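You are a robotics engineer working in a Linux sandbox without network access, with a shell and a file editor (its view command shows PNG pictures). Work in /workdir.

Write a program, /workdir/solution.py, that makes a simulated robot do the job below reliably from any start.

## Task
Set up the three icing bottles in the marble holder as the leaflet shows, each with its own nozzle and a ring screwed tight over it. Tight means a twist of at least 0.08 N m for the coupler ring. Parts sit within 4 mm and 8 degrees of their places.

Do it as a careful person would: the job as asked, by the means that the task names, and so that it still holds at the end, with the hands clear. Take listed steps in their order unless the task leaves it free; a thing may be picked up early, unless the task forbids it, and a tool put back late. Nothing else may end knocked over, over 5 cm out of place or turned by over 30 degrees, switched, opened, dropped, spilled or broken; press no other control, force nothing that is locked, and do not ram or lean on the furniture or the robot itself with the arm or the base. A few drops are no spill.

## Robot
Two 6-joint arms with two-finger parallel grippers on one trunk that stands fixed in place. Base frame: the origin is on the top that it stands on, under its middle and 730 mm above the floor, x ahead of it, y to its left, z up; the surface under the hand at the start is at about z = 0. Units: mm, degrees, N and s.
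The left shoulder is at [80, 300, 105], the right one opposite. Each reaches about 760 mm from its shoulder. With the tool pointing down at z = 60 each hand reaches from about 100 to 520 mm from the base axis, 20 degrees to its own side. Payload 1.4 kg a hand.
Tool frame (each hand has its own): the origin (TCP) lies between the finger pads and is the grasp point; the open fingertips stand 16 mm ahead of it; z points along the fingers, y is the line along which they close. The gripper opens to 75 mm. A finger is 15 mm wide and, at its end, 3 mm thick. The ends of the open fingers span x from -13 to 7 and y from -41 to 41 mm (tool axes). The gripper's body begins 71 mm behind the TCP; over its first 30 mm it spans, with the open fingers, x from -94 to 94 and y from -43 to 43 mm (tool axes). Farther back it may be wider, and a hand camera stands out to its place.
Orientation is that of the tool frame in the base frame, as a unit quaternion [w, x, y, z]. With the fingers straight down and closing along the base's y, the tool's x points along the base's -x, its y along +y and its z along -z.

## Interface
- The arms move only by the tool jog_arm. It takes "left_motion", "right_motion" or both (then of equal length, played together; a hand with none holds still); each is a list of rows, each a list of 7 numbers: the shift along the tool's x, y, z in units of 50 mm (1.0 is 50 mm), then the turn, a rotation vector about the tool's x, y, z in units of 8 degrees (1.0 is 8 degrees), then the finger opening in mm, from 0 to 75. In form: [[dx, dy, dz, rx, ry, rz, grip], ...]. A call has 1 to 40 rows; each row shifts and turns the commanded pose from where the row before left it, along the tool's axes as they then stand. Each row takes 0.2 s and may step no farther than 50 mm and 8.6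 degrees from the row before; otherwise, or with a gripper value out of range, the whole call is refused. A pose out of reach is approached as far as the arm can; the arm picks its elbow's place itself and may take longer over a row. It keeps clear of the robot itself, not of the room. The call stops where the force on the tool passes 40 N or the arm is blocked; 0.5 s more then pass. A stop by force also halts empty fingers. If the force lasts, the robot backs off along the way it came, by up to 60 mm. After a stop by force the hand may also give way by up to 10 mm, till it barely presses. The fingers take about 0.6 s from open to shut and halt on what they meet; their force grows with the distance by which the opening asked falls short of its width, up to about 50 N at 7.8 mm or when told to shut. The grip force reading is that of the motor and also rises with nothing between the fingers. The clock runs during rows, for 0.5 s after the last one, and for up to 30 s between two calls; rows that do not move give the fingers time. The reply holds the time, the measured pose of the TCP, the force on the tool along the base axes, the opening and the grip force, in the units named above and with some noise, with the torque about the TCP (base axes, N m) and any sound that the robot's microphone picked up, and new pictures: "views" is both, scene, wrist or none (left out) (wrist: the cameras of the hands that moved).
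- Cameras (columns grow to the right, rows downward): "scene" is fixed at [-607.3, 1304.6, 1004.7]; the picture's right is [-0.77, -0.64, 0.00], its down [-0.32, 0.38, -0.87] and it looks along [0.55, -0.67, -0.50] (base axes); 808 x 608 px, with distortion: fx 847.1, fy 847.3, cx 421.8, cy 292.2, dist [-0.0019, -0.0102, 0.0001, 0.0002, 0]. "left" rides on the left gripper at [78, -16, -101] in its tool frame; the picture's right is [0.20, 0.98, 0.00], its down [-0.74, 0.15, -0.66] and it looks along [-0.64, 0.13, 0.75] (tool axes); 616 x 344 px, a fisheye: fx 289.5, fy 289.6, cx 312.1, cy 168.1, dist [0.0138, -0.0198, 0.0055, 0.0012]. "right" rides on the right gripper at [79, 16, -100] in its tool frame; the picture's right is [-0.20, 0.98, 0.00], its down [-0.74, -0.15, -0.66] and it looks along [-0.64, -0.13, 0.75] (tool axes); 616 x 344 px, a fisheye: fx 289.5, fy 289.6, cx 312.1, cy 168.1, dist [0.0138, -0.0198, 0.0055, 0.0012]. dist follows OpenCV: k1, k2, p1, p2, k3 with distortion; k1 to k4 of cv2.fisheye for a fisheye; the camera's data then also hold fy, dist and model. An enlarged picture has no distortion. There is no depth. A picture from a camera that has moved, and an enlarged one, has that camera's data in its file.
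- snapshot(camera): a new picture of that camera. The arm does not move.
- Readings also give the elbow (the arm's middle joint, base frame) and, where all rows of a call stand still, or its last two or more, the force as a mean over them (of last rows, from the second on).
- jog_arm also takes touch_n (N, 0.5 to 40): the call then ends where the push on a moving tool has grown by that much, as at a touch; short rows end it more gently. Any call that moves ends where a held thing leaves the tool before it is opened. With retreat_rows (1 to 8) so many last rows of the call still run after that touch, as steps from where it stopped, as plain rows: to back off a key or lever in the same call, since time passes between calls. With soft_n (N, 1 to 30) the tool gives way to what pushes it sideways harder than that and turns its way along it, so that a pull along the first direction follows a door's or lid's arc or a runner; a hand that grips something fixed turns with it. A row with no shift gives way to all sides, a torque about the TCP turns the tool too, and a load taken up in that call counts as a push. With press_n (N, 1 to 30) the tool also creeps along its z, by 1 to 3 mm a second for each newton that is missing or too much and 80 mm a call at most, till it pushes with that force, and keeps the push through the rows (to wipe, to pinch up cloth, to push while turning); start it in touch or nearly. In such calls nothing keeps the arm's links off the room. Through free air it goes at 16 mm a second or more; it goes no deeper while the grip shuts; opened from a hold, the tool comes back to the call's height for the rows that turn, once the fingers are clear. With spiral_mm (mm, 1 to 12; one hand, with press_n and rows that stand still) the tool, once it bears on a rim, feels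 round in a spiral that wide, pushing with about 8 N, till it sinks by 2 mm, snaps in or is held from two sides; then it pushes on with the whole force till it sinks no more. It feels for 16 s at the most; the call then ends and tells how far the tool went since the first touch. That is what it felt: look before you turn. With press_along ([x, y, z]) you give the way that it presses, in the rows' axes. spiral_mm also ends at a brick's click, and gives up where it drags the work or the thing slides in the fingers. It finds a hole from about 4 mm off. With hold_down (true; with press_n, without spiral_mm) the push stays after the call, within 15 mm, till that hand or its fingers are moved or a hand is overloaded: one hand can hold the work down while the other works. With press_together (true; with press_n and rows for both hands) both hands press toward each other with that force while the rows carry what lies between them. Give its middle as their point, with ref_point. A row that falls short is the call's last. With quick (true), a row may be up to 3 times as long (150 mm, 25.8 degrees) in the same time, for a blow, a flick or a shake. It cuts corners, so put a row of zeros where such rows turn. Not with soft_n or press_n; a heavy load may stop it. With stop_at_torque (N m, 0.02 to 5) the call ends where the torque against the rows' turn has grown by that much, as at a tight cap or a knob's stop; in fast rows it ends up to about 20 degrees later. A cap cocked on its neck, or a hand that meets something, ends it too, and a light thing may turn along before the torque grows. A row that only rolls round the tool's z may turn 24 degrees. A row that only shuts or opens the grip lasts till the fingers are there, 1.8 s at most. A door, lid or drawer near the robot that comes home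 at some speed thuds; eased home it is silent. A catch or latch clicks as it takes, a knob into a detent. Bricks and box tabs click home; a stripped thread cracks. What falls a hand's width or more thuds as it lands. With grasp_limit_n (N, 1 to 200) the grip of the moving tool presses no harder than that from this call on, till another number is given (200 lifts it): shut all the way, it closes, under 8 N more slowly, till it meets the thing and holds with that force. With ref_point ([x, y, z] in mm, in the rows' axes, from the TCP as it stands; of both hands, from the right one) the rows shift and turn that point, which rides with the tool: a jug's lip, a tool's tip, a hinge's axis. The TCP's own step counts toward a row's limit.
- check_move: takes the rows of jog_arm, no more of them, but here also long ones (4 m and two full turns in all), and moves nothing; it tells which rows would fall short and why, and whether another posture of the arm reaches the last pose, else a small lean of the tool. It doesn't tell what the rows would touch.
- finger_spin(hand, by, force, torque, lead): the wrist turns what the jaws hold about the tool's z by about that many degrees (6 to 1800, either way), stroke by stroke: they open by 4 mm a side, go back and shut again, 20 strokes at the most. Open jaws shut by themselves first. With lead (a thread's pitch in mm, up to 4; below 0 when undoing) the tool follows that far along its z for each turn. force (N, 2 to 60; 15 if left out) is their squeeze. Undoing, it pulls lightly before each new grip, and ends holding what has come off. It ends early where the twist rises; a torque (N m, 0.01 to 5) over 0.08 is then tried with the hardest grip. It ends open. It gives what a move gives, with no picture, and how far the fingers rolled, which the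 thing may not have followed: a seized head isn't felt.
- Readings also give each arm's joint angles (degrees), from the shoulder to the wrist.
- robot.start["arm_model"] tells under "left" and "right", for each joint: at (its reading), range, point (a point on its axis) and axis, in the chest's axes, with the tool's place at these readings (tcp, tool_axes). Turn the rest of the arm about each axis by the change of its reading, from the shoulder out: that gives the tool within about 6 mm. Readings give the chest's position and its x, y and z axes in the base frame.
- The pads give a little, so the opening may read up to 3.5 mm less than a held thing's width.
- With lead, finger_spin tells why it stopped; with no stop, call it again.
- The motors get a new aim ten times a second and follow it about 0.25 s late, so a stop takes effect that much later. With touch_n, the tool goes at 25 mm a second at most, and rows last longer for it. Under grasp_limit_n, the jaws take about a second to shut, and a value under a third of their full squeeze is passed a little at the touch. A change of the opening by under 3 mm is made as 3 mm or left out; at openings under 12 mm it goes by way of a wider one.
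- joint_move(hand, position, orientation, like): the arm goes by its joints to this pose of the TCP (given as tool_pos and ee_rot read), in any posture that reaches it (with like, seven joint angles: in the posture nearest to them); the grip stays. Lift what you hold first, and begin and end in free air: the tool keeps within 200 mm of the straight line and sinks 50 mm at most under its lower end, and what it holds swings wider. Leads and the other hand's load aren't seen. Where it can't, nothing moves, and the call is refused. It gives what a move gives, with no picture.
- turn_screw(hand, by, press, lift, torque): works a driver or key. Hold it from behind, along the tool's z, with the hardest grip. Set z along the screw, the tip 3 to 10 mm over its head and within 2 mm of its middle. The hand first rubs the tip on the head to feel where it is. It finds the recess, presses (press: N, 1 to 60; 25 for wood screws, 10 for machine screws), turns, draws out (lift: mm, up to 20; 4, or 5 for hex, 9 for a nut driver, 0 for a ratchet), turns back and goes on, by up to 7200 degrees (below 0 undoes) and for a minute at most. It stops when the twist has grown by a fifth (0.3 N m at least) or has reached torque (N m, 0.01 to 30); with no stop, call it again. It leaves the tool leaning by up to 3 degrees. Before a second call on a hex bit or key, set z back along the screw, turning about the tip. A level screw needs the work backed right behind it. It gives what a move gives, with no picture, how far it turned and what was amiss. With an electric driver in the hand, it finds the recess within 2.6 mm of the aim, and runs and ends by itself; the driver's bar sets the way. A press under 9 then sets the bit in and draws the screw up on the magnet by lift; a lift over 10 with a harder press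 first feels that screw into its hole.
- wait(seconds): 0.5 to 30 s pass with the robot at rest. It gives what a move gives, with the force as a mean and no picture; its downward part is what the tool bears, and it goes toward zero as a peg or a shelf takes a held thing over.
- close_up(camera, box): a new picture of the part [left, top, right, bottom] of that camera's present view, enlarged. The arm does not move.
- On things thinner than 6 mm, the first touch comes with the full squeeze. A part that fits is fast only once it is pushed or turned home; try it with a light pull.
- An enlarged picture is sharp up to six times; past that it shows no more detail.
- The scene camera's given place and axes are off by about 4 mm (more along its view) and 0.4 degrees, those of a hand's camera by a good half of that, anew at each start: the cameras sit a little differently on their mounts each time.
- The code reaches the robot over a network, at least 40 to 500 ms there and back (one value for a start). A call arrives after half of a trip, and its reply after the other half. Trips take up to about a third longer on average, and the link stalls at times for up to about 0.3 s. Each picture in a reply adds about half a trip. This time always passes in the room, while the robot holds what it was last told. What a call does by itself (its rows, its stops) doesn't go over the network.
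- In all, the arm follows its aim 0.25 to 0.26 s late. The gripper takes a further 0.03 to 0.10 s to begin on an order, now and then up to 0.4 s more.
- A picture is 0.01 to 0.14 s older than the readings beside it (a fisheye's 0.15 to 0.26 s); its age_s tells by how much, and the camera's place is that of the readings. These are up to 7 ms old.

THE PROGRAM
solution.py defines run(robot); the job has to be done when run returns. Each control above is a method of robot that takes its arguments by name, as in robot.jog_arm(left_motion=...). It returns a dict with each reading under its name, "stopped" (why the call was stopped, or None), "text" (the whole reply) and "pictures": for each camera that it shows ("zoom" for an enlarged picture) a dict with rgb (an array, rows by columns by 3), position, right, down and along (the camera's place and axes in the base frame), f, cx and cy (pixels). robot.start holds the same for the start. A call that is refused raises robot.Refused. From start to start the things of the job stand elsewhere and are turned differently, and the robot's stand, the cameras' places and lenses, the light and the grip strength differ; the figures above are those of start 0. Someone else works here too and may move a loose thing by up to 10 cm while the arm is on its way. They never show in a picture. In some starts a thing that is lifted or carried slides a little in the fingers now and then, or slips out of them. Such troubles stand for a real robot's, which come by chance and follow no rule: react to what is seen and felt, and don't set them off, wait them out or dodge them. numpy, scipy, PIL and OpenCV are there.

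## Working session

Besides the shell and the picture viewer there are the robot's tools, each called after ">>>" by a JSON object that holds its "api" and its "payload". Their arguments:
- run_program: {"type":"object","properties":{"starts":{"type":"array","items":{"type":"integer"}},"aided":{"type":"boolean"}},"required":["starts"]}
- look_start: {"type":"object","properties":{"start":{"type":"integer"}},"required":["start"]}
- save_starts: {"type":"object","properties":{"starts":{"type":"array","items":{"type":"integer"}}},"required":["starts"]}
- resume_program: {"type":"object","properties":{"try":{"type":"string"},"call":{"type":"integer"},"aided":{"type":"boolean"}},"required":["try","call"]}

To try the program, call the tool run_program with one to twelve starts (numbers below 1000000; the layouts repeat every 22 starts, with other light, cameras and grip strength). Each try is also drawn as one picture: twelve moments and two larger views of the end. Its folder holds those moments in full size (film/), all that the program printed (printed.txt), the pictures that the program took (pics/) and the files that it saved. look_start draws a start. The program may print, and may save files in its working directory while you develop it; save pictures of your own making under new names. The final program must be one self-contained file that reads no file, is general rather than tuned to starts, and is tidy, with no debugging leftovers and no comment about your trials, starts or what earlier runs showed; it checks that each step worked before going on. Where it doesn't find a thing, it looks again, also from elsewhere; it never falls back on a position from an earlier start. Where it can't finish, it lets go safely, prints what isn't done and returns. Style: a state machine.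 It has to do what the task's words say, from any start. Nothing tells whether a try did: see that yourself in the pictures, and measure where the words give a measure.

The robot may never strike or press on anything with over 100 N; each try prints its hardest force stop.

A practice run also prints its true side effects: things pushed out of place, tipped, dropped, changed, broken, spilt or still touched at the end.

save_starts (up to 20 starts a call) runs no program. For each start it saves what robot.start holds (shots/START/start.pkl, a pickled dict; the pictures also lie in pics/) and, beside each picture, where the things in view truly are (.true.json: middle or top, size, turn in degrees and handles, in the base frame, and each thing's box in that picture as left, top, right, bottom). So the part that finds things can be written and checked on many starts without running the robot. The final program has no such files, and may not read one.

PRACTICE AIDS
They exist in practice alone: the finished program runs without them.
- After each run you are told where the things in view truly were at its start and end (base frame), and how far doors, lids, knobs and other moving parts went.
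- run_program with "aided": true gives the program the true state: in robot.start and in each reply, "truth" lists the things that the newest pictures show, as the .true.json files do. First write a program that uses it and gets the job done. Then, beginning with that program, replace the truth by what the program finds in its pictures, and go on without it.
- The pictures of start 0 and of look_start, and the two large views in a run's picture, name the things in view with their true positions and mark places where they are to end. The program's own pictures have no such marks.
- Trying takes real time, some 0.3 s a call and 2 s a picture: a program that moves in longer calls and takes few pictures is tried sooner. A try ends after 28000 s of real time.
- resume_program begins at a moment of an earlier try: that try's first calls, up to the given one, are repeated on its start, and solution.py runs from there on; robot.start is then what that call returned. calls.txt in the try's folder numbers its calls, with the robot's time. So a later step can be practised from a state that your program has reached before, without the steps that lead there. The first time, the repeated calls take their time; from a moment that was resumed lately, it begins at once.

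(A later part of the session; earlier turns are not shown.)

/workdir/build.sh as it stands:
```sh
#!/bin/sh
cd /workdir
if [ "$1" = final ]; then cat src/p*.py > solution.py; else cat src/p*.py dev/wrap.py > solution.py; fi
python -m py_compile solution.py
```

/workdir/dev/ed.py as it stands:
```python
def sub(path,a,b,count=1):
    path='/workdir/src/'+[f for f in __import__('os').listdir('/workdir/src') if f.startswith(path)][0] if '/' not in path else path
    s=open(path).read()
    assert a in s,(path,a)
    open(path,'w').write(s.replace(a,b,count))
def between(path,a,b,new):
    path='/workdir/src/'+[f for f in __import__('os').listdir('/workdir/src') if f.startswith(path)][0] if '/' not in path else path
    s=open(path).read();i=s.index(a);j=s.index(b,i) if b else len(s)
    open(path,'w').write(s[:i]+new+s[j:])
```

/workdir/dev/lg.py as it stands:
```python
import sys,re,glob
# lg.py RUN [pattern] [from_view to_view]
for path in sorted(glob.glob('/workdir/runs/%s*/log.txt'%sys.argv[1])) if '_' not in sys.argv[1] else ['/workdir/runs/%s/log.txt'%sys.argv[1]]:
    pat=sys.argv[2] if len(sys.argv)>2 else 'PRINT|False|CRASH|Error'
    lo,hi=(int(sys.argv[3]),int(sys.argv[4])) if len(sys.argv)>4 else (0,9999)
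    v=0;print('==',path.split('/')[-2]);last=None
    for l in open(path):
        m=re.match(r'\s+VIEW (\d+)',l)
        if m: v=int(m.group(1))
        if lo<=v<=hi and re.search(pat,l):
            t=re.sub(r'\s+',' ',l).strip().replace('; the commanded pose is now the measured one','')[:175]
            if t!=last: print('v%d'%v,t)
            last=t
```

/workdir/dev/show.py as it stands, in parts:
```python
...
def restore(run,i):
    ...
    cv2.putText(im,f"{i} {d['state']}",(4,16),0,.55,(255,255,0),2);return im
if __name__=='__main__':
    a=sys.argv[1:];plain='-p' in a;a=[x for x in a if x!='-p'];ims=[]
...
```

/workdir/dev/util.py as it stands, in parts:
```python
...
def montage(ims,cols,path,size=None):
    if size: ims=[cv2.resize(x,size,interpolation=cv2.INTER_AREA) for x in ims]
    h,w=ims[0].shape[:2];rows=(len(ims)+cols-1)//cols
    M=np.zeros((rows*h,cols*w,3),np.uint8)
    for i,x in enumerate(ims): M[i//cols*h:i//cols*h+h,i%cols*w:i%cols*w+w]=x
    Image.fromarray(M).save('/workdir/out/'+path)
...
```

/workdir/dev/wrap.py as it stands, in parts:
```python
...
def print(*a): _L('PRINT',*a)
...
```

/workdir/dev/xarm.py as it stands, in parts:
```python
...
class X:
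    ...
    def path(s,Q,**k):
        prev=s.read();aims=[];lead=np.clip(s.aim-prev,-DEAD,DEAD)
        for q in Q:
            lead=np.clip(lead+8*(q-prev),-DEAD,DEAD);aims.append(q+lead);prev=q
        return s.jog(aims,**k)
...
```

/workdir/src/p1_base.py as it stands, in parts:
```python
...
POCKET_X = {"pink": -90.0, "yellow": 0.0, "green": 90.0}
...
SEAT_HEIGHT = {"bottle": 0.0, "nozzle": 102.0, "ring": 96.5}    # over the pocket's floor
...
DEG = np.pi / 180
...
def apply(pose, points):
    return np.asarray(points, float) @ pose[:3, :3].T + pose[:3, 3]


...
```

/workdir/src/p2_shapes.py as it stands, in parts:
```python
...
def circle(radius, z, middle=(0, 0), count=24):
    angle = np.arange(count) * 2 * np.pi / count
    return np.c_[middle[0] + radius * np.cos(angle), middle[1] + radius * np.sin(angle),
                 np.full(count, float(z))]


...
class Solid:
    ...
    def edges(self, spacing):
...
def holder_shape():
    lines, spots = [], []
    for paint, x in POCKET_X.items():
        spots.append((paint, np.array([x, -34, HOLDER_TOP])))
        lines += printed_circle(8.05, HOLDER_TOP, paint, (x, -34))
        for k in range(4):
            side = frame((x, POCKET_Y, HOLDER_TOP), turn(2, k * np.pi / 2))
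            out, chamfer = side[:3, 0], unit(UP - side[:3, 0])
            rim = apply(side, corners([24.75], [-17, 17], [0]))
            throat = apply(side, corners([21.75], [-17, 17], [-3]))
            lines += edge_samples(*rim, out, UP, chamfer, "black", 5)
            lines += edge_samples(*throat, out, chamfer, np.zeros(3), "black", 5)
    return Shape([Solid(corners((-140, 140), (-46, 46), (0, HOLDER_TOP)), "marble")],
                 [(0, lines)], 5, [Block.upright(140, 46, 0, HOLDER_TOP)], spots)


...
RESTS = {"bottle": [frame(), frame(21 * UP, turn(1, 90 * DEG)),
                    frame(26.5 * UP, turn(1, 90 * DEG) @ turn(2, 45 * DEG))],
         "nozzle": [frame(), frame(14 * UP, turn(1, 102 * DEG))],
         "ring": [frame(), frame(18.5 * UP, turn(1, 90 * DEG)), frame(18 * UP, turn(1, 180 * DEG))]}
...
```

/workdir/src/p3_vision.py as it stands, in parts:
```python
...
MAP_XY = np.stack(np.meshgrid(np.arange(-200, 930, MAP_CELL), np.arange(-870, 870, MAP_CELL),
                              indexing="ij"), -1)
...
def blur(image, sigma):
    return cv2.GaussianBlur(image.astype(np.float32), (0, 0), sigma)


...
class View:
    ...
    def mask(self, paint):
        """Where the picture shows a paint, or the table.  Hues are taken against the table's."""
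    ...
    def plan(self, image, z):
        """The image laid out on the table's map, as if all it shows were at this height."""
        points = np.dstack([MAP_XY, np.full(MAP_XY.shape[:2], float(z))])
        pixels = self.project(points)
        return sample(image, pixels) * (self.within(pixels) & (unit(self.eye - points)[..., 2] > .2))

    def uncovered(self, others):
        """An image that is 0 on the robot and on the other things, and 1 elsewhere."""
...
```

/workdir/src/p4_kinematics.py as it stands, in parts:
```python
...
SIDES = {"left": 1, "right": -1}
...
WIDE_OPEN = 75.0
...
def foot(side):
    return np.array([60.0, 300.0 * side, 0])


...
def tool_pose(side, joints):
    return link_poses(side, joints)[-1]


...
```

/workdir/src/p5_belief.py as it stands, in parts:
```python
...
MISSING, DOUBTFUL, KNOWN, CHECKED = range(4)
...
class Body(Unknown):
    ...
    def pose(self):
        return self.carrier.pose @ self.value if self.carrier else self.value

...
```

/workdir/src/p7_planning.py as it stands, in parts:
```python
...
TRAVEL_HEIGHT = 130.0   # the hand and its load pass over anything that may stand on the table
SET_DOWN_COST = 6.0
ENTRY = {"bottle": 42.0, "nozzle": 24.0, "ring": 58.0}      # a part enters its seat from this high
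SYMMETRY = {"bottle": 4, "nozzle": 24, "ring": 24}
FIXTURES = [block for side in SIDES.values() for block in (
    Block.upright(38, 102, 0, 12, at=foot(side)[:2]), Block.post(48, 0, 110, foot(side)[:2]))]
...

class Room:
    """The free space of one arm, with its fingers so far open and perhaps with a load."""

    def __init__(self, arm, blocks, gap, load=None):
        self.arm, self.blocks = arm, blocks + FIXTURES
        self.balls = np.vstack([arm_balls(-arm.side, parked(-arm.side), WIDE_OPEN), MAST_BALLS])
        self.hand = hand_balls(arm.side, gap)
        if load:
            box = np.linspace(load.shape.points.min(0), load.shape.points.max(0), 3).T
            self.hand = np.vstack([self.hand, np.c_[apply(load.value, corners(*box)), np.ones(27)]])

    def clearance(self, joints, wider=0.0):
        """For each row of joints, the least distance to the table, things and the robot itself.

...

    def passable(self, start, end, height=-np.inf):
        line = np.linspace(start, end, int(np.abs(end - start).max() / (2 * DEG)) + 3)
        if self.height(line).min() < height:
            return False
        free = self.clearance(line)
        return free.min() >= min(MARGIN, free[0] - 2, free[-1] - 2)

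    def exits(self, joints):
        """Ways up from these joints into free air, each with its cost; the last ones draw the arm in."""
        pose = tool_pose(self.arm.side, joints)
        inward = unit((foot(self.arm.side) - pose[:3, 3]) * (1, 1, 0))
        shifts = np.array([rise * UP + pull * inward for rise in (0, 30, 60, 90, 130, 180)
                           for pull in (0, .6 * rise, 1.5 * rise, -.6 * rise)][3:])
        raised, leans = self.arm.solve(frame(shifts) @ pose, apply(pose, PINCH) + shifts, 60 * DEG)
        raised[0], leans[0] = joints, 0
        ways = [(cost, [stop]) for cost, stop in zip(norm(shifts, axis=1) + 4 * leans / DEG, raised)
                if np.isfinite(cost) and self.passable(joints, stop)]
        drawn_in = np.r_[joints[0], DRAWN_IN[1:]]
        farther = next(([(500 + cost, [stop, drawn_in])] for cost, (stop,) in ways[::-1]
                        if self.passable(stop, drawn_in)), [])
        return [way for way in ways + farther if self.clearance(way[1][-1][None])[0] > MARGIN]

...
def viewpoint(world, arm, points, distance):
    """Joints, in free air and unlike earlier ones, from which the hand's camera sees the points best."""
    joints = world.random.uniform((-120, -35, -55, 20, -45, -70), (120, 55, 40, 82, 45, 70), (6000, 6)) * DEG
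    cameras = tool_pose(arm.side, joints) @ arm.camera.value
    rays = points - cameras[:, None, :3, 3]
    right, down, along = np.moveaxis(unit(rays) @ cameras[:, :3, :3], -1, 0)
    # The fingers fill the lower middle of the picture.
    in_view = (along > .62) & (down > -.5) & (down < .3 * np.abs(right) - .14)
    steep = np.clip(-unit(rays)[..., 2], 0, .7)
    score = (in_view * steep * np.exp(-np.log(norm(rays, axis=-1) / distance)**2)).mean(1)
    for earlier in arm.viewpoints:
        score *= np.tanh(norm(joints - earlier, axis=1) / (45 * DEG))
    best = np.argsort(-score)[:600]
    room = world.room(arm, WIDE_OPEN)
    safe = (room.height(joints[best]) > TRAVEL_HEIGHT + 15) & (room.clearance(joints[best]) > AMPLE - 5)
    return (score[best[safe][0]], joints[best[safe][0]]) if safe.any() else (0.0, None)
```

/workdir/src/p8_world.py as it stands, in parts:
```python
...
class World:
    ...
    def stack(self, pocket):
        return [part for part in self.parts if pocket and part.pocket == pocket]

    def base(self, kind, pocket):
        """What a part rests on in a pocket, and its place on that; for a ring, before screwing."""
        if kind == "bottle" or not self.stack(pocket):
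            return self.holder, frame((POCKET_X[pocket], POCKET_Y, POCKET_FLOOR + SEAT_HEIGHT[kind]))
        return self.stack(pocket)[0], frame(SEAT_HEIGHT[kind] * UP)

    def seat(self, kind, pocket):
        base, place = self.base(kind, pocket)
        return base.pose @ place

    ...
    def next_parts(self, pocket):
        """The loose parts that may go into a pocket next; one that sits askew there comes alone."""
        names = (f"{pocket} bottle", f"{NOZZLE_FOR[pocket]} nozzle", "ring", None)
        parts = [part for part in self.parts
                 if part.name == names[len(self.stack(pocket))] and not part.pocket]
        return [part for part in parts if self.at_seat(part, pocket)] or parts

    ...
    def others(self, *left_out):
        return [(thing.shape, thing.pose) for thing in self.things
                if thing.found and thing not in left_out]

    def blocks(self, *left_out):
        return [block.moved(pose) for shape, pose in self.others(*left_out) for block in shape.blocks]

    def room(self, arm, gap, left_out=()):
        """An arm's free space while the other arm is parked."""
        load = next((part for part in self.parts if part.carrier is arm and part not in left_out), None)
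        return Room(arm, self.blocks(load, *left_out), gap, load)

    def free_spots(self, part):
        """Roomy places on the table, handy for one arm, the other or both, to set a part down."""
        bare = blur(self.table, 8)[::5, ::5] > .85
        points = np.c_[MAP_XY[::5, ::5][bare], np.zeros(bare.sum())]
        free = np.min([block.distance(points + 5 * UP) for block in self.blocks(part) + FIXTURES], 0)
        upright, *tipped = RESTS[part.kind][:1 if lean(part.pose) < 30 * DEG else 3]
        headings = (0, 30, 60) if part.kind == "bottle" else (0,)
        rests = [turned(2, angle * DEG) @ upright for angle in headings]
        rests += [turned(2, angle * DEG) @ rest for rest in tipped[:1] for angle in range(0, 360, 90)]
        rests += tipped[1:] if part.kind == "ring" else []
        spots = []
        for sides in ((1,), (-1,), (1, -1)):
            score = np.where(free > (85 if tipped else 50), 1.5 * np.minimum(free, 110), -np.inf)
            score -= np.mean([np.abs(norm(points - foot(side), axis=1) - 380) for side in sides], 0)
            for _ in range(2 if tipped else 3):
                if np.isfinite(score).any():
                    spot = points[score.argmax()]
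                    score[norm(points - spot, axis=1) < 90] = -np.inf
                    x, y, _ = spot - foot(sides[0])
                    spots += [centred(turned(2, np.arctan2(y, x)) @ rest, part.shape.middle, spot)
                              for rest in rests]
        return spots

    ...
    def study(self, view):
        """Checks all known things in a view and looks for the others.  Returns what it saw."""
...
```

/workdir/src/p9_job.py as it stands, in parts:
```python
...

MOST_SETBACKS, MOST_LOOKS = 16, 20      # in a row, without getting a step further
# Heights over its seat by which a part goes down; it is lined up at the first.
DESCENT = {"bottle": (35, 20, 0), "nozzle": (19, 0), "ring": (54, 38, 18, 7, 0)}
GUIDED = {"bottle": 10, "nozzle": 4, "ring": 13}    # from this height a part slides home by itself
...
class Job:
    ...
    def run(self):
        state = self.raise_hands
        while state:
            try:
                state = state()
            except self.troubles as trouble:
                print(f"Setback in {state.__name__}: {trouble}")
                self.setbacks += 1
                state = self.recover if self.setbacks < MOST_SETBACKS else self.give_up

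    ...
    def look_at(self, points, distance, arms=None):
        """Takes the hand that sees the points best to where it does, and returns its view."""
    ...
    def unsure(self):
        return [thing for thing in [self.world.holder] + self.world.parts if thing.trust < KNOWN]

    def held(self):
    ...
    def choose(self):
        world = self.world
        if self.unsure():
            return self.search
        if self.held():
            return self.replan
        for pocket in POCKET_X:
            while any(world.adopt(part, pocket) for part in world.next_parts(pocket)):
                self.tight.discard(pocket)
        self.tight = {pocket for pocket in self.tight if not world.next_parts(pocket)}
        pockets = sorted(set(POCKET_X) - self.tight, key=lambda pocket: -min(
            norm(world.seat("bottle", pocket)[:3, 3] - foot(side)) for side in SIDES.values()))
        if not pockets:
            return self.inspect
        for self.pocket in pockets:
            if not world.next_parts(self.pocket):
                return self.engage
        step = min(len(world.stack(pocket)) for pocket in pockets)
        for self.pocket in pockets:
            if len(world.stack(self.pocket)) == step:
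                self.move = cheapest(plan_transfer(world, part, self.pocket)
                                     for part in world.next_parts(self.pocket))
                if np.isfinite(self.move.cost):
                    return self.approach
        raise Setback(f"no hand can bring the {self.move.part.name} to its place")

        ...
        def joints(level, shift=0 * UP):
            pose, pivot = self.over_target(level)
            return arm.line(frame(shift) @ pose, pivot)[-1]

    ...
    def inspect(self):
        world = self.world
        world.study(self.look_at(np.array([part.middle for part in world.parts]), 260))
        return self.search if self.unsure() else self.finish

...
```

```bash
cd /workdir/dev && export OMP_NUM_THREADS=1 && rm -f ../out/a.png && cat > g1.py <<'E'
from show import *
from multiprocessing import Pool
import glob,os
def tablemap(run):
    T=np.zeros(MAP_XY.shape[:2],bool)
    for i in range(1,40):
        w,v,d=restore(run,i)
        if d['state']=='raise_hands': continue
        T|=v.plan(v.uncovered(w.others())*v.mask('table'),0)>.5
        if d['state']=='approach': break
    return T,[t.pose[:2,3] for t in w.things],i
if __name__=='__main__':
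    runs=[os.path.basename(r) for r in sorted(glob.glob('/workdir/runs/028_*')+glob.glob('/workdir/runs/029_*'))][:22]
    R=Pool(4).map(tablemap,runs);pickle.dump(dict(zip(runs,R)),open('/workdir/out/tables.pkl','wb'))
    ims=[]
    for run,(T,P,i) in zip(runs,R):
        im=np.dstack([T*90,T*130,T*180]).astype(np.uint8).copy()
        cs=cv2.findContours((blur(T,5)>.6).astype(np.uint8),cv2.RETR_EXTERNAL,cv2.CHAIN_APPROX_SIMPLE)[0]
        h=cv2.convexHull(max(cs,key=cv2.contourArea));cv2.polylines(im,[h],True,(255,255,0),2)
        for p in P: cv2.circle(im,(int((p[1]+870)/3),int((p[0]+200)/3)),6,(255,0,0),-1)
        im=im[::-1,::-1].copy();cv2.putText(im,run[4:],(4,26),0,.9,(255,255,255),2);ims.append(im)
    montage(ims,5,'a.png',(290,188))
E
nproc; python g1.py
```

```text
1
```

View /workdir/out/a.png

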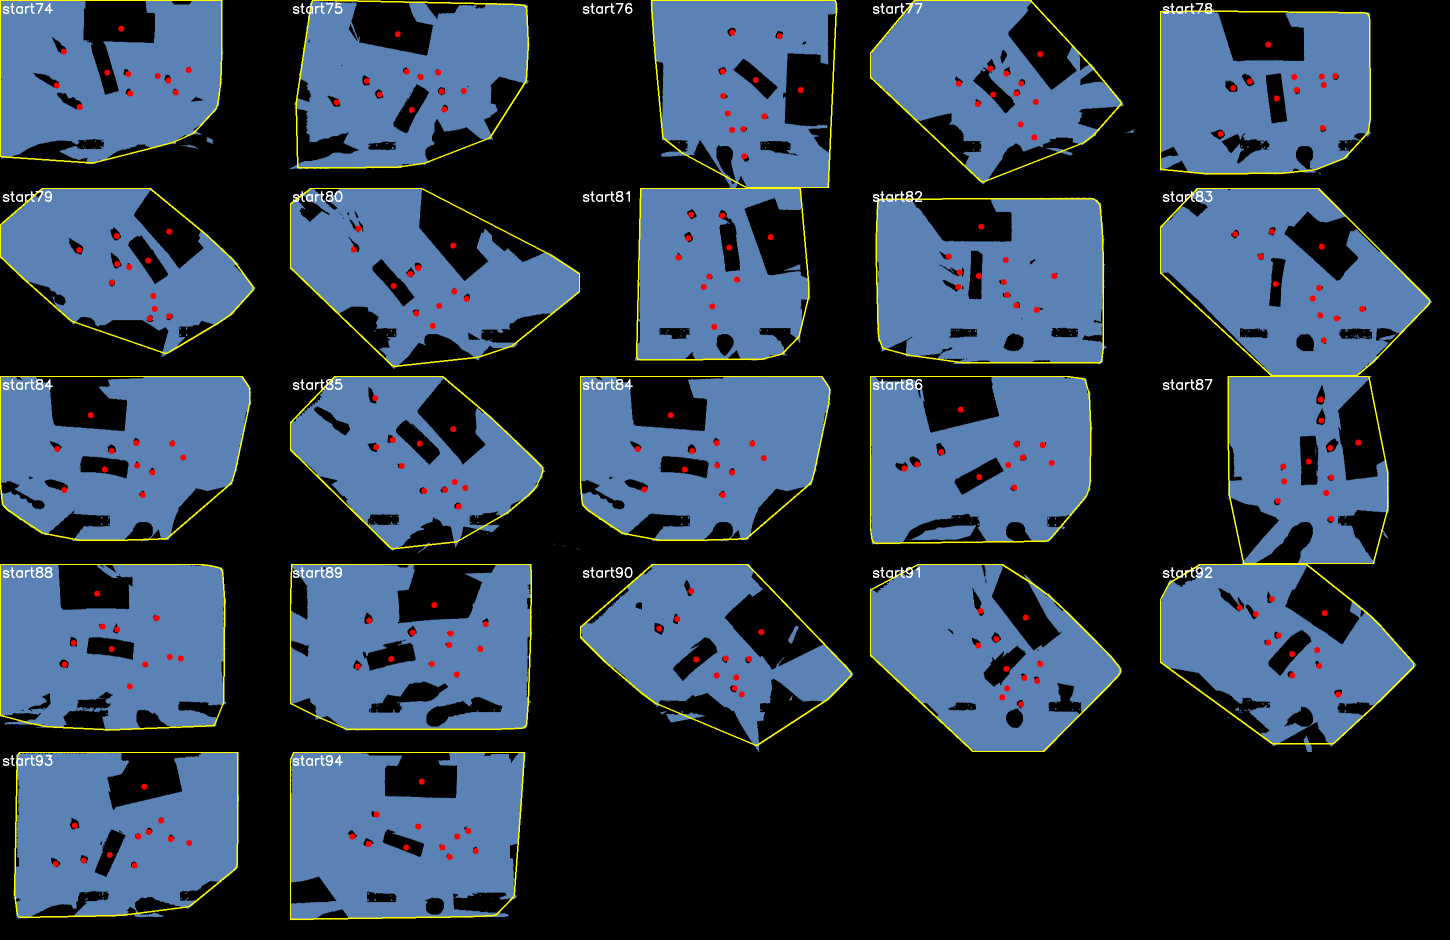

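```bash
cd /workdir/dev && python - <<'E'
from ed import *
sub('p7','SET_DOWN_COST = 6.0\n',"EDGE_ROOM = 220.0       # a load is kept this far inside the table's edge where it can be\nSET_DOWN_COST = 6.0\n")
sub('p7','''class Room:
    """The free space of one arm, with its fingers so far open and perhaps with a load."""

    def __init__(self, arm, blocks, gap, load=None):
        self.arm, self.blocks = arm, blocks + FIXTURES
''','''def exposure(points, table):
    """By how much points are too near the edge of the table, which is given by places on it."""
    sides = ConvexHull(np.vstack([table, foot(1), foot(-1), (400, 0, 0)])[:, :2]).equations
    return np.maximum(EDGE_ROOM + (points[..., :2] @ sides[:, :2].T + sides[:, 2]).max(-1), 0)


class Room:
    """The free space of one arm, with its fingers so far open and perhaps with a load."""

    def __init__(self, arm, blocks, gap, load, table_edges):
        self.arm, self.blocks, self.load, self.table_edges = arm, blocks + FIXTURES, load, table_edges
''')
sub('p7','''def exposure(points, table):
    """By how much points are too near the edge of the table, which is given by places on it."""
    sides = ConvexHull(np.vstack([table, foot(1), foot(-1), (400, 0, 0)])[:, :2]).equations
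    return np.maximum(EDGE_ROOM + (points[..., :2] @ sides[:, :2].T + sides[:, 2]).max(-1), 0)
''','''def exposure(points, edges):
    """By how much the points are too near the table's edges, which are given as line equations."""
    return np.maximum(EDGE_ROOM + (points[..., :2] @ edges[:, :2].T + edges[:, 2]).max(-1), 0)
''')
sub('p7','''    def passable(self''','''    def load_exposure(self, joints):
        if not self.load:
            return np.zeros(joints.shape[:-1])
        return exposure((tool_pose(self.arm.side, joints) @ self.load.value)[..., :3, 3], self.table_edges)

    def passable(self''')
sub('p7','''        ways = [(cost, [stop]) for cost, stop in zip(norm(shifts, axis=1) + 4 * leans / DEG, raised)
                if np.isfinite(cost) and self.passable(joints, stop)]
''','''        costs = norm(shifts, axis=1) + 4 * leans / DEG + 3 * self.load_exposure(raised)
        ways = [(cost, [stop]) for cost, stop in zip(costs, raised)
                if np.isfinite(cost) and self.passable(joints, stop)]
''')
sub('p7','''    best = np.argsort(-score)[:600]
    room = world.room(arm, WIDE_OPEN)
''','''    room = world.room(arm, WIDE_OPEN)
    score *= np.exp(-room.load_exposure(joints) / 50)
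    best = np.argsort(-score)[:600]
''')
sub('p8','''        return Room(arm, self.blocks(load, *left_out), gap, load)
''','''        return Room(arm, self.blocks(load, *left_out), gap, load, self.table_edges())

    def bare_places(self):
        bare = blur(self.table, 8)[::5, ::5] > .85
        return np.c_[MAP_XY[::5, ::5][bare], np.zeros(bare.sum())]

    def table_edges(self):
        """Lines around what has been seen of the table, and around the robot that stands on it."""
        places = np.vstack([self.bare_places()] + [block.pose[:3, 3] for block in FIXTURES])
        return ConvexHull(places[:, :2]).equations
''')
sub('p8','''        bare = blur(self.table, 8)[::5, ::5] > .85
        points = np.c_[MAP_XY[::5, ::5][bare], np.zeros(bare.sum())]
''','''        points = self.bare_places()
''')
sub('p8','''        spots = []
        for sides in ((1,), (-1,), (1, -1)):
            score = np.where(free > (85 if tipped else 50), 1.5 * np.minimum(free, 110), -np.inf)
''','''        spots, merit = [], 1.5 * np.minimum(free, 110) - 2 * exposure(points, self.table_edges())
        for sides in ((1,), (-1,), (1, -1)):
            score = np.where(free > (85 if tipped else 50), merit, -np.inf)
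''')
sub('p8','''    def base(self, kind''','''    def complete(self, pocket):
        return len(self.stack(pocket)) == len(SEAT_HEIGHT)

    def base(self, kind''')
sub('p8','''if part.name == names[len(self.stack(pocket))] and not part.pocket]''','''if part.name == names[len(self.stack(pocket))] and part.found and not part.pocket]''')
sub('p9','''MOST_SETBACKS, MOST_LOOKS = 16, 20      # in a row, without getting a step further
''','''MOST_SETBACKS, MOST_LOOKS = 16, 20      # in a row, without getting a step further
GONE_AFTER = 160                        # looks in vain, after which the job goes on without a part
''')
sub('p9','''        return [thing for thing in [self.world.holder] + self.world.parts if thing.trust < KNOWN]
''','''        parts = [part for part in self.world.parts if part.found or part.vain_looks < GONE_AFTER]
        return [thing for thing in [self.world.holder] + parts if thing.trust < KNOWN]
''')
between('p9','''        self.tight = {pocket for pocket in self.tight if not''','''                return self.engage''','''        self.tight = set(filter(world.complete, self.tight))
        pockets = [pocket for pocket in POCKET_X
                   if pocket not in self.tight and (world.complete(pocket) or world.next_parts(pocket))]
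        pockets.sort(key=lambda pocket: -min(
            norm(world.seat("bottle", pocket)[:3, 3] - foot(side)) for side in SIDES.values()))
        if not pockets:
            return self.inspect
        for self.pocket in pockets:
            if world.complete(self.pocket):
''')
sub('p9','''        world.study(self.look_at(np.array([part.middle for part in world.parts]), 260))
''','''        middles = [world.holder.middle] + [part.middle for part in world.parts if part.pocket]
        world.study(self.look_at(np.array(middles), 260))
''')
E
cd /workdir && ./build.sh && awk 'length>110' src/*.py; cat dev/load.py | head -8 | cut -c1-200; cd dev; export OMP_NUM_THREADS=1; cat > g2.py <<'E'
from show import *
import time
R=pickle.load(open('/workdir/out/tables.pkl','rb'));ims=[]
for run,(T,P,i) in list(R.items())[:15]:
    w,v,d=restore(run,i);w.table=T
    t=time.time();E=w.table_edges();t=time.time()-t
    im=np.dstack([T*90,T*130,T*180]).astype(np.uint8).copy()
    px=lambda p:(int((p[1]+870)/3),int((p[0]+200)/3))
    for p in P: cv2.circle(im,px(p),6,(255,0,0),-1)
    part=w.parts[0];a=w.free_spots(part)
    for s in a: cv2.circle(im,px(apply(s,part.shape.middle)),6,(255,255,0),-1)
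    part.value=part.value@RESTS['bottle'][1];b=w.free_spots(part)
    for s in b: cv2.circle(im,px(apply(s,part.shape.middle)),12,(0,255,0),2)
    print(run,'%.3fs'%t,[int(max(exposure(apply(s,part.shape.middle),E) for s in x)) for x in(a,b)],len(a),len(b),exposure(np.array(P),E).astype(int))
    ims.append(im[::-1,::-1].copy())
montage(ims,5,'a.png',(290,188))
w.table[:]=0;print(w.table_edges().shape,w.free_spots(part))
E
rm -f ../out/a.png; python g2.py
```

```text
import glob
for _f in sorted(glob.glob('/workdir/src/p*.py')):
    exec(compile(open(_f).read(),_f,'exec'))
from util import truth,start,montage,rectify,fixcam
import pickle,sys,time
np.set_printoptions(precision=2,suppress=True,linewidth=200)
def shape_of(n):
    w=n.split()[0]
028_start74 0.006s [0, 0] 27 42 [ 0 54  0  0  0  0  0  0 47  0  0]
028_start75 0.007s [3, 25] 27 42 [ 0 54 44  0  0  0  0  0  0  0  0]
028_start76 0.006s [0, 0] 27 42 [ 0 51 29  7  0  0  0 73  0  0  0]
028_start77 0.006s [0, 0] 27 42 [  0  74   0   0   0   0   0   0   9 112   0]
028_start78 0.006s [0, 0] 27 42 [ 0 53  0  1  0 41  0 29  0  0  0]
028_start79 0.005s [1, 1] 27 42 [  0 116   0   0   0   0  65  72   0   0  13]
028_start80 0.005s [4, 4] 27 42 [ 0 21  0  0  0  0  0  0  0  0 37]
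028_start81 0.005s [0, 0] 27 42 [ 0 44  0 64 60  0  0 14  0  0 43]
028_start82 0.006s [3, 0] 27 42 [ 0 83  0  0  0  0  0  0  0  0  0]
028_start83 0.005s [0, 0] 27 42 [0 6 0 0 0 0 0 0 5 0 0]
028_start84 0.006s [2, 17] 27 42 [0 0 0 0 0 0 0 0 0 0 0]
028_start85 0.005s [0, 0] 27 42 [ 0 44  0  0 93  0  0 91  0  0  0]
029_start84 0.005s [5, 0] 27 42 [0 0 0 0 0 0 0 0 0 0 0]
029_start86 0.005s [5, 5] 27 42 [ 0 23  0  0 28  0  0  0  0  0 19]
029_start87 0.006s [0, 0] 27 42 [  0 116   0  84   0   0   0   0   0   0   0]
(3, 3) []
```

View /workdir/out/a.png

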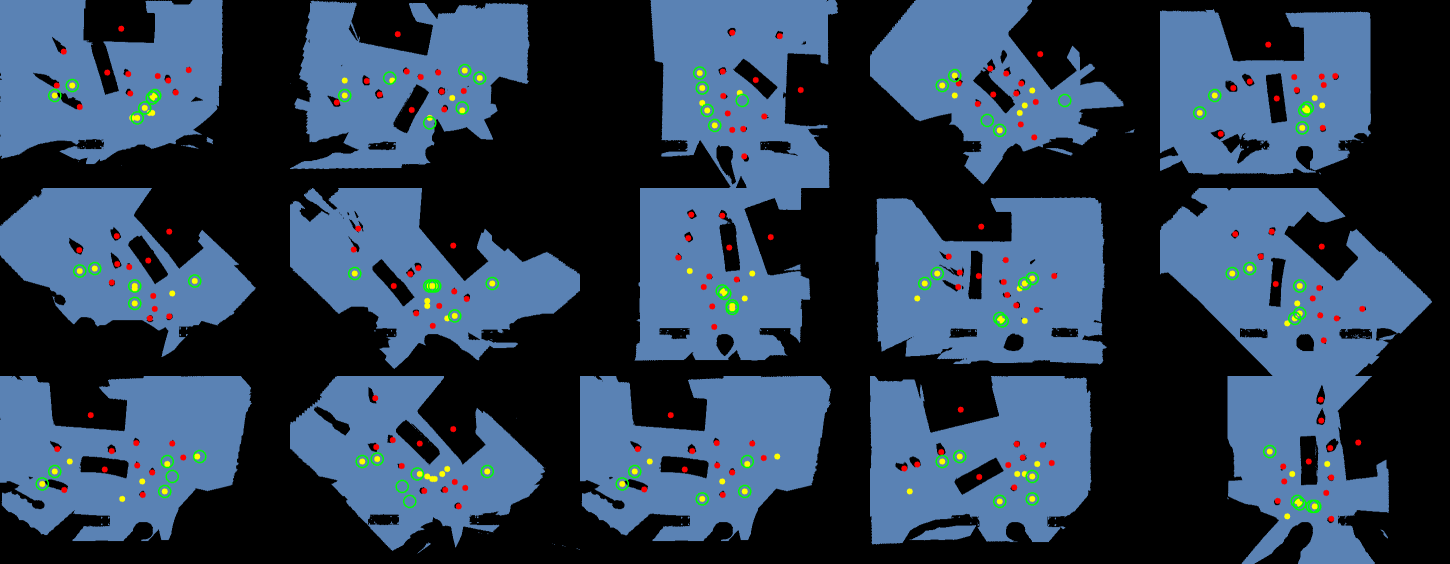

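>>> {"api": "run_program", "payload": {"starts": [119,117,103,107,109,110], "aided": true}}

```text
start 119: the program ran to its end; ended at 979 s after 414 calls; force stops 0; side effects: none; picture: runs/033_start119/film.png
truly, at the start (base frame, mm): marble bottle holder middle [269.0, 141.0, 19.0], turned 152.0 degrees; pink icing bottle middle [307.0, 590.0, 56.0], turned 104.0 degrees; silver star nozzle middle [387.0, -167.0, 21.0], turned 76.0 degrees; yellow icing bottle middle [358.0, 333.0, 56.0], turned 105.0 degrees; black round nozzle middle [467.0, 90.0, 21.0], turned -10.0 degrees; green icing bottle middle [440.0, 415.0, 56.0], turned -85.0 degrees; gold fluted nozzle middle [495.0, -14.0, 21.0], turned -90.0 degrees; coupler ring middle [275.0, -53.0, 9.0], turned -171.0 degrees; coupler ring middle [381.0, -36.0, 9.0], turned 30.0 degrees; coupler ring middle [498.0, 174.0, 9.0], turned -13.0 degrees; leaflet middle [725.0, 236.0, 133.0], turned -101.0 degrees
truly, at the end (base frame, mm): marble bottle holder middle [269.0, 141.0, 19.0], turned 152.0 degrees; pink icing bottle middle [346.0, 95.0, 66.0], turned 58.0 degrees; silver star nozzle middle [347.0, 96.0, 133.0], turned 93.0 degrees; yellow icing bottle middle [267.0, 138.0, 66.0], turned 148.0 degrees; black round nozzle middle [267.0, 138.0, 133.0], turned -11.0 degrees; green icing bottle middle [188.0, 181.0, 66.0], turned -122.0 degrees; gold fluted nozzle middle [188.0, 180.0, 133.0], turned -108.0 degrees; coupler ring middle [188.0, 181.0, 109.0], turned -157.0 degrees; coupler ring middle [346.0, 95.0, 109.0], turned 43.0 degrees; coupler ring middle [267.0, 138.0, 109.0], turned -47.0 degrees
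tight 3 setbacks 0

start 117: the program ran to its end; ended at 1015 s after 437 calls; force stops 0; side effects: none; picture: runs/033_start117/film.png
truly, at the start (base frame, mm): marble bottle holder middle [441.0, 92.0, 19.0], turned -132.0 degrees; pink icing bottle middle [402.0, 232.0, 56.0], turned -5.0 degrees; silver star nozzle middle [336.0, 267.0, 21.0], turned -11.0 degrees; yellow icing bottle middle [622.0, 105.0, 56.0], turned -83.0 degrees; black round nozzle middle [442.0, -51.0, 21.0], turned -56.0 degrees; green icing bottle middle [559.0, 363.0, 56.0], turned 83.0 degrees; gold fluted nozzle middle [259.0, -31.0, 21.0], turned 136.0 degrees; coupler ring middle [324.0, -50.0, 9.0], turned 150.0 degrees; coupler ring middle [288.0, -248.0, 9.0], turned -153.0 degrees; coupler ring middle [172.0, 3.0, 9.0], turned 3.0 degrees; leaflet middle [731.0, -33.0, 133.0], turned -136.0 degrees
truly, at the end (base frame, mm): marble bottle holder middle [441.0, 92.0, 19.0], turned -132.0 degrees; pink icing bottle middle [503.0, 157.0, 66.0], turned -45.0 degrees; silver star nozzle middle [503.0, 157.0, 133.0], turned -27.0 degrees; yellow icing bottle middle [444.0, 90.0, 66.0], turned -135.0 degrees; black round nozzle middle [444.0, 90.0, 133.0], turned -53.0 degrees; green icing bottle middle [384.0, 23.0, 66.0], turned 45.0 degrees; gold fluted nozzle middle [384.0, 22.0, 133.0], turned 146.0 degrees; coupler ring middle [444.0, 90.0, 109.0], turned 151.0 degrees; coupler ring middle [384.0, 23.0, 109.0], turned -90.0 degrees; coupler ring middle [503.0, 157.0, 109.0], turned 60.0 degrees
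tight 3 setbacks 0

start 103: the program ran to its end; ended at 964 s after 360 calls; force stops 0; side effects: none; picture: runs/033_start103/film.png
truly, at the start (base frame, mm): marble bottle holder middle [566.0, -25.0, 19.0], turned 7.0 degrees; pink icing bottle middle [627.0, 218.0, 56.0], turned 120.0 degrees; silver star nozzle middle [92.0, 63.0, 21.0], turned 127.0 degrees; yellow icing bottle middle [764.0, 201.0, 56.0], turned 30.0 degrees; black round nozzle middle [330.0, 127.0, 21.0], turned -8.0 degrees; green icing bottle middle [759.0, 17.0, 56.0], turned -122.0 degrees; gold fluted nozzle middle [214.0, 77.0, 21.0], turned -139.0 degrees; coupler ring middle [510.0, 277.0, 9.0], turned 7.0 degrees; coupler ring middle [375.0, -72.0, 9.0], turned 12.0 degrees; coupler ring middle [393.0, 92.0, 9.0], turned -4.0 degrees; leaflet middle [628.0, -276.0, 133.0], turned -160.0 degrees
truly, at the end (base frame, mm): marble bottle holder middle [566.0, -25.0, 19.0], turned 7.0 degrees; pink icing bottle middle [477.0, -32.0, 66.0], turned 7.0 degrees; silver star nozzle middle [440.0, 17.0, 10.0], turned 151.0 degrees; yellow icing bottle middle [566.0, -22.0, 66.0], turned -84.0 degrees; black round nozzle middle [565.0, -22.0, 133.0], turned -40.0 degrees; green icing bottle middle [655.0, -9.0, 66.0], turned -173.0 degrees; gold fluted nozzle middle [656.0, -10.0, 133.0], turned -170.0 degrees; coupler ring middle [510.0, 277.0, 9.0], turned 7.0 degrees; coupler ring middle [368.0, -77.0, 9.0], turned 12.0 degrees; coupler ring middle [393.0, 92.0, 9.0], turned -4.0 degrees
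tight 0 setbacks 16

start 107: the program ran to its end; ended at 1034 s after 410 calls; force stops 0; side effects: none; picture: runs/033_start107/film.png
truly, at the start (base frame, mm): marble bottle holder middle [513.0, 95.0, 19.0], turned 45.0 degrees; pink icing bottle middle [489.0, 358.0, 56.0], turned -101.0 degrees; silver star nozzle middle [289.0, -114.0, 21.0], turned -80.0 degrees; yellow icing bottle middle [535.0, 258.0, 56.0], turned -5.0 degrees; black round nozzle middle [379.0, 201.0, 21.0], turned 97.0 degrees; green icing bottle middle [784.0, 366.0, 56.0], turned -8.0 degrees; gold fluted nozzle middle [254.0, -178.0, 21.0], turned 99.0 degrees; coupler ring middle [239.0, -59.0, 9.0], turned -74.0 degrees; coupler ring middle [143.0, -140.0, 9.0], turned -8.0 degrees; coupler ring middle [232.0, 66.0, 9.0], turned -77.0 degrees; leaflet middle [610.0, -102.0, 133.0], turned -139.0 degrees
truly, at the end (base frame, mm): marble bottle holder middle [512.0, 95.0, 19.0], turned 45.0 degrees; pink icing bottle middle [446.0, 34.0, 66.0], turned -138.0 degrees; silver star nozzle middle [446.0, 34.0, 133.0], turned -49.0 degrees; yellow icing bottle middle [510.0, 98.0, 66.0], turned -48.0 degrees; black round nozzle middle [510.0, 98.0, 133.0], turned 82.0 degrees; green icing bottle middle [573.0, 162.0, 66.0], turned -48.0 degrees; gold fluted nozzle middle [573.0, 162.0, 133.0], turned 117.0 degrees; coupler ring middle [510.0, 98.0, 109.0], turned -49.0 degrees; coupler ring middle [446.0, 34.0, 109.0], turned 41.0 degrees; coupler ring middle [573.0, 162.0, 109.0], turned -47.0 degrees
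tight 3 setbacks 0

start 109: the program ran to its end; ended at 1147 s after 418 calls; force stops 0; side effects: none; picture: runs/033_start109/film.png
truly, at the start (base frame, mm): marble bottle holder middle [412.0, -24.0, 19.0], turned -179.0 degrees; pink icing bottle middle [657.0, -99.0, 56.0], turned -100.0 degrees; silver star nozzle middle [293.0, 124.0, 21.0], turned 156.0 degrees; yellow icing bottle middle [783.0, -98.0, 56.0], turned 81.0 degrees; black round nozzle middle [382.0, 127.0, 21.0], turned 22.0 degrees; green icing bottle middle [492.0, -155.0, 56.0], turned -78.0 degrees; gold fluted nozzle middle [224.0, -130.0, 21.0], turned -153.0 degrees; coupler ring middle [177.0, 159.0, 9.0], turned 108.0 degrees; coupler ring middle [316.0, -160.0, 9.0], turned 7.0 degrees; coupler ring middle [68.0, -159.0, 9.0], turned 169.0 degrees; leaflet middle [529.0, -326.0, 133.0], turned -172.0 degrees
truly, at the end (base frame, mm): marble bottle holder middle [412.0, -24.0, 19.0], turned -179.0 degrees; pink icing bottle middle [502.0, -26.0, 66.0], turned -92.0 degrees; silver star nozzle middle [502.0, -26.0, 133.0], turned 127.0 degrees; yellow icing bottle middle [412.0, -28.0, 66.0], turned 88.0 degrees; black round nozzle middle [412.0, -28.0, 133.0], turned -3.0 degrees; green icing bottle middle [322.0, -30.0, 66.0], turned -92.0 degrees; gold fluted nozzle middle [323.0, -30.0, 133.0], turned -136.0 degrees; coupler ring middle [502.0, -26.0, 109.0], turned 58.0 degrees; coupler ring middle [412.0, -28.0, 109.0], turned 13.0 degrees; coupler ring middle [322.0, -30.0, 109.0], turned -117.0 degrees; leaflet middle [529.0, -326.0, 133.0], turned -172.0 degrees
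tight 3 setbacks 0

start 110: the program ran to its end; ended at 899 s after 369 calls; force stops 0; side effects: none; picture: runs/033_start110/film.png
truly, at the start (base frame, mm): marble bottle holder middle [402.0, 199.0, 19.0], turned 83.0 degrees; pink icing bottle middle [437.0, 427.0, 56.0], turned 89.0 degrees; silver star nozzle middle [179.0, 89.0, 21.0], turned -159.0 degrees; yellow icing bottle middle [308.0, 479.0, 56.0], turned 177.0 degrees; black round nozzle middle [360.0, -147.0, 21.0], turned 172.0 degrees; green icing bottle middle [519.0, 168.0, 56.0], turned -110.0 degrees; gold fluted nozzle middle [352.0, -212.0, 21.0], turned -168.0 degrees; coupler ring middle [537.0, 255.0, 9.0], turned 123.0 degrees; coupler ring middle [593.0, -68.0, 9.0], turned 19.0 degrees; coupler ring middle [312.0, -2.0, 9.0], turned -138.0 degrees; leaflet middle [737.0, 292.0, 133.0], turned -89.0 degrees
truly, at the end (base frame, mm): marble bottle holder middle [402.0, 199.0, 19.0], turned 83.0 degrees; pink icing bottle middle [387.0, 110.0, 66.0], turned 79.0 degrees; silver star nozzle middle [386.0, 110.0, 133.0], turned -126.0 degrees; yellow icing bottle middle [398.0, 199.0, 66.0], turned 169.0 degrees; black round nozzle middle [397.0, 199.0, 133.0], turned -162.0 degrees; green icing bottle middle [409.0, 288.0, 66.0], turned -101.0 degrees; gold fluted nozzle middle [408.0, 288.0, 133.0], turned -123.0 degrees; coupler ring middle [398.0, 199.0, 109.0], turned 154.0 degrees; coupler ring middle [409.0, 288.0, 109.0], turned 28.0 degrees; coupler ring middle [387.0, 110.0, 109.0], turned -116.0 degrees
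tight 3 setbacks 0
```

```bash
cd /workdir/dev && python lg.py 033 'PRINT|CRASH|Error' | cut -c1-150 | uniq -c; python lg.py 033_start103 'STATE (approach|carry|put_down|replan)|FOUND' | cut -c1-150 | tail -24
```

```text
      1 == 033_start103
      1 v58 PRINT Setback in verify: the silver nozzle does not sit in its place
      1 v67 PRINT Setback in choose: no hand can bring the silver nozzle to its place
      1 v99 PRINT Not done, pink: its nozzle is not on, its ring is not on
      1 v99 PRINT Not done, yellow: its ring is not on
      1 v99 PRINT Not done, green: its ring is not on
      1 == 033_start107
      1 v43 PRINT Setback in approach: the gold nozzle is not where it was
      1 == 033_start109
      1 == 033_start110
      1 == 033_start117
      1 v43 PRINT Setback in carry: the left arm was stopped: stopped in row 6 (left hand): the held thing left the tool
      1 == 033_start119
      1 v28 PRINT Setback in carry: the left arm was stopped: stopped in row 8 (left hand): the held thing left the tool
v3 FOUND green bottle m0.91 s1.00 [756.6 20.7 0. ] [-2.4 3.7 0. ] y1 lean 0/0
v3 FOUND ring m0.89 s1.00 [504.8 283.9 -0. ] [-5.2 6.9 -0. ] y0 lean 0/0
v3 FOUND black nozzle m1.00 s1.00 [324. 132.8 -0. ] [-6. 5.8 -0. ] y0 lean 0/0
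v3 FOUND gold nozzle m1.00 s1.00 [207.6 83. -0. ] [-6.3 6. -0. ] y0 lean 0/0
v4 FOUND ring m0.95 s1.00 [388.4 96.6 0. ] [-4.6 4.6 0. ] y0 lean 0/0
v4 FOUND ring m0.91 s1.00 [370.7 -67.9 -0. ] [-4.3 4.1 -0. ] y0 lean 0/0
v4 FOUND silver nozzle m0.88 s1.00 [85.9 68.1 -0. ] [-6.1 5.2 -0. ] y0 lean 0/0
v10 FOUND yellow bottle m0.94 s0.81 [762.4 203.8 0. ] [-1.6 2.8 0. ] y-3 lean 0/0
v18 STATE approach call 32 cpu 24 green bottle left tilt 84 w26 cost 12.5 -> green [660.9 -8.5 9.6]
v21 STATE carry call 46 cpu 25 green bottle left tilt 84 w26 cost 12.5 -> green [660.9 -8.5 9.6]
v25 STATE approach call 74 cpu 28 yellow bottle left tilt 79 w26 cost 10.3 -> yellow [571.7 -19.7 9.9]
v28 STATE carry call 92 cpu 29 yellow bottle left tilt 79 w26 cost 10.3 -> yellow [571.7 -19.7 9.9]
v32 STATE approach call 107 cpu 31 pink bottle left tilt 44 w42 cost 1.9 -> pink [482.5 -31.4 10.1]
v35 STATE carry call 123 cpu 32 pink bottle left tilt 44 w42 cost 1.9 -> pink [482.5 -31.4 10.1]
v38 STATE approach call 140 cpu 42 gold nozzle right tilt 49 w25 cost 8.4 -> green [661.3 -8. 111.7]
v41 STATE carry call 151 cpu 44 gold nozzle right tilt 49 w25 cost 8.4 -> green [661.3 -8. 111.7]
v44 STATE approach call 162 cpu 45 black nozzle right tilt 38 w25 cost 1.3 -> yellow [572.1 -19.1 111.8]
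v47 STATE carry call 176 cpu 46 black nozzle right tilt 38 w25 cost 1.3 -> yellow [572.1 -19.1 111.8]
v50 STATE approach call 188 cpu 48 silver nozzle right tilt 30 w25 cost 0.6 -> pink [483.1 -30.8 112. ]
v53 STATE carry call 202 cpu 49 silver nozzle right tilt 30 w25 cost 0.6 -> pink [483.1 -30.8 112. ]
v64 FOUND silver nozzle m0.75 s1.00 [465. 24.6 14. ] [ 5.3 2.1 -0.3] y0 lean 102/103
v73 FOUND silver nozzle m0.77 s0.95 [462.1 26.4 12.7] [ 3.9 -0.5 -0.6] y0 lean 99/103
v83 FOUND silver nozzle m0.79 s0.95 [461.8 26.8 12.7] [ 3.7 -0.3 -0.6] y0 lean 99/103
v96 FOUND silver nozzle m0.84 s0.99 [463.1 27.5 14.3] [4.8 0.7 1. ] y0 lean 99/103
```

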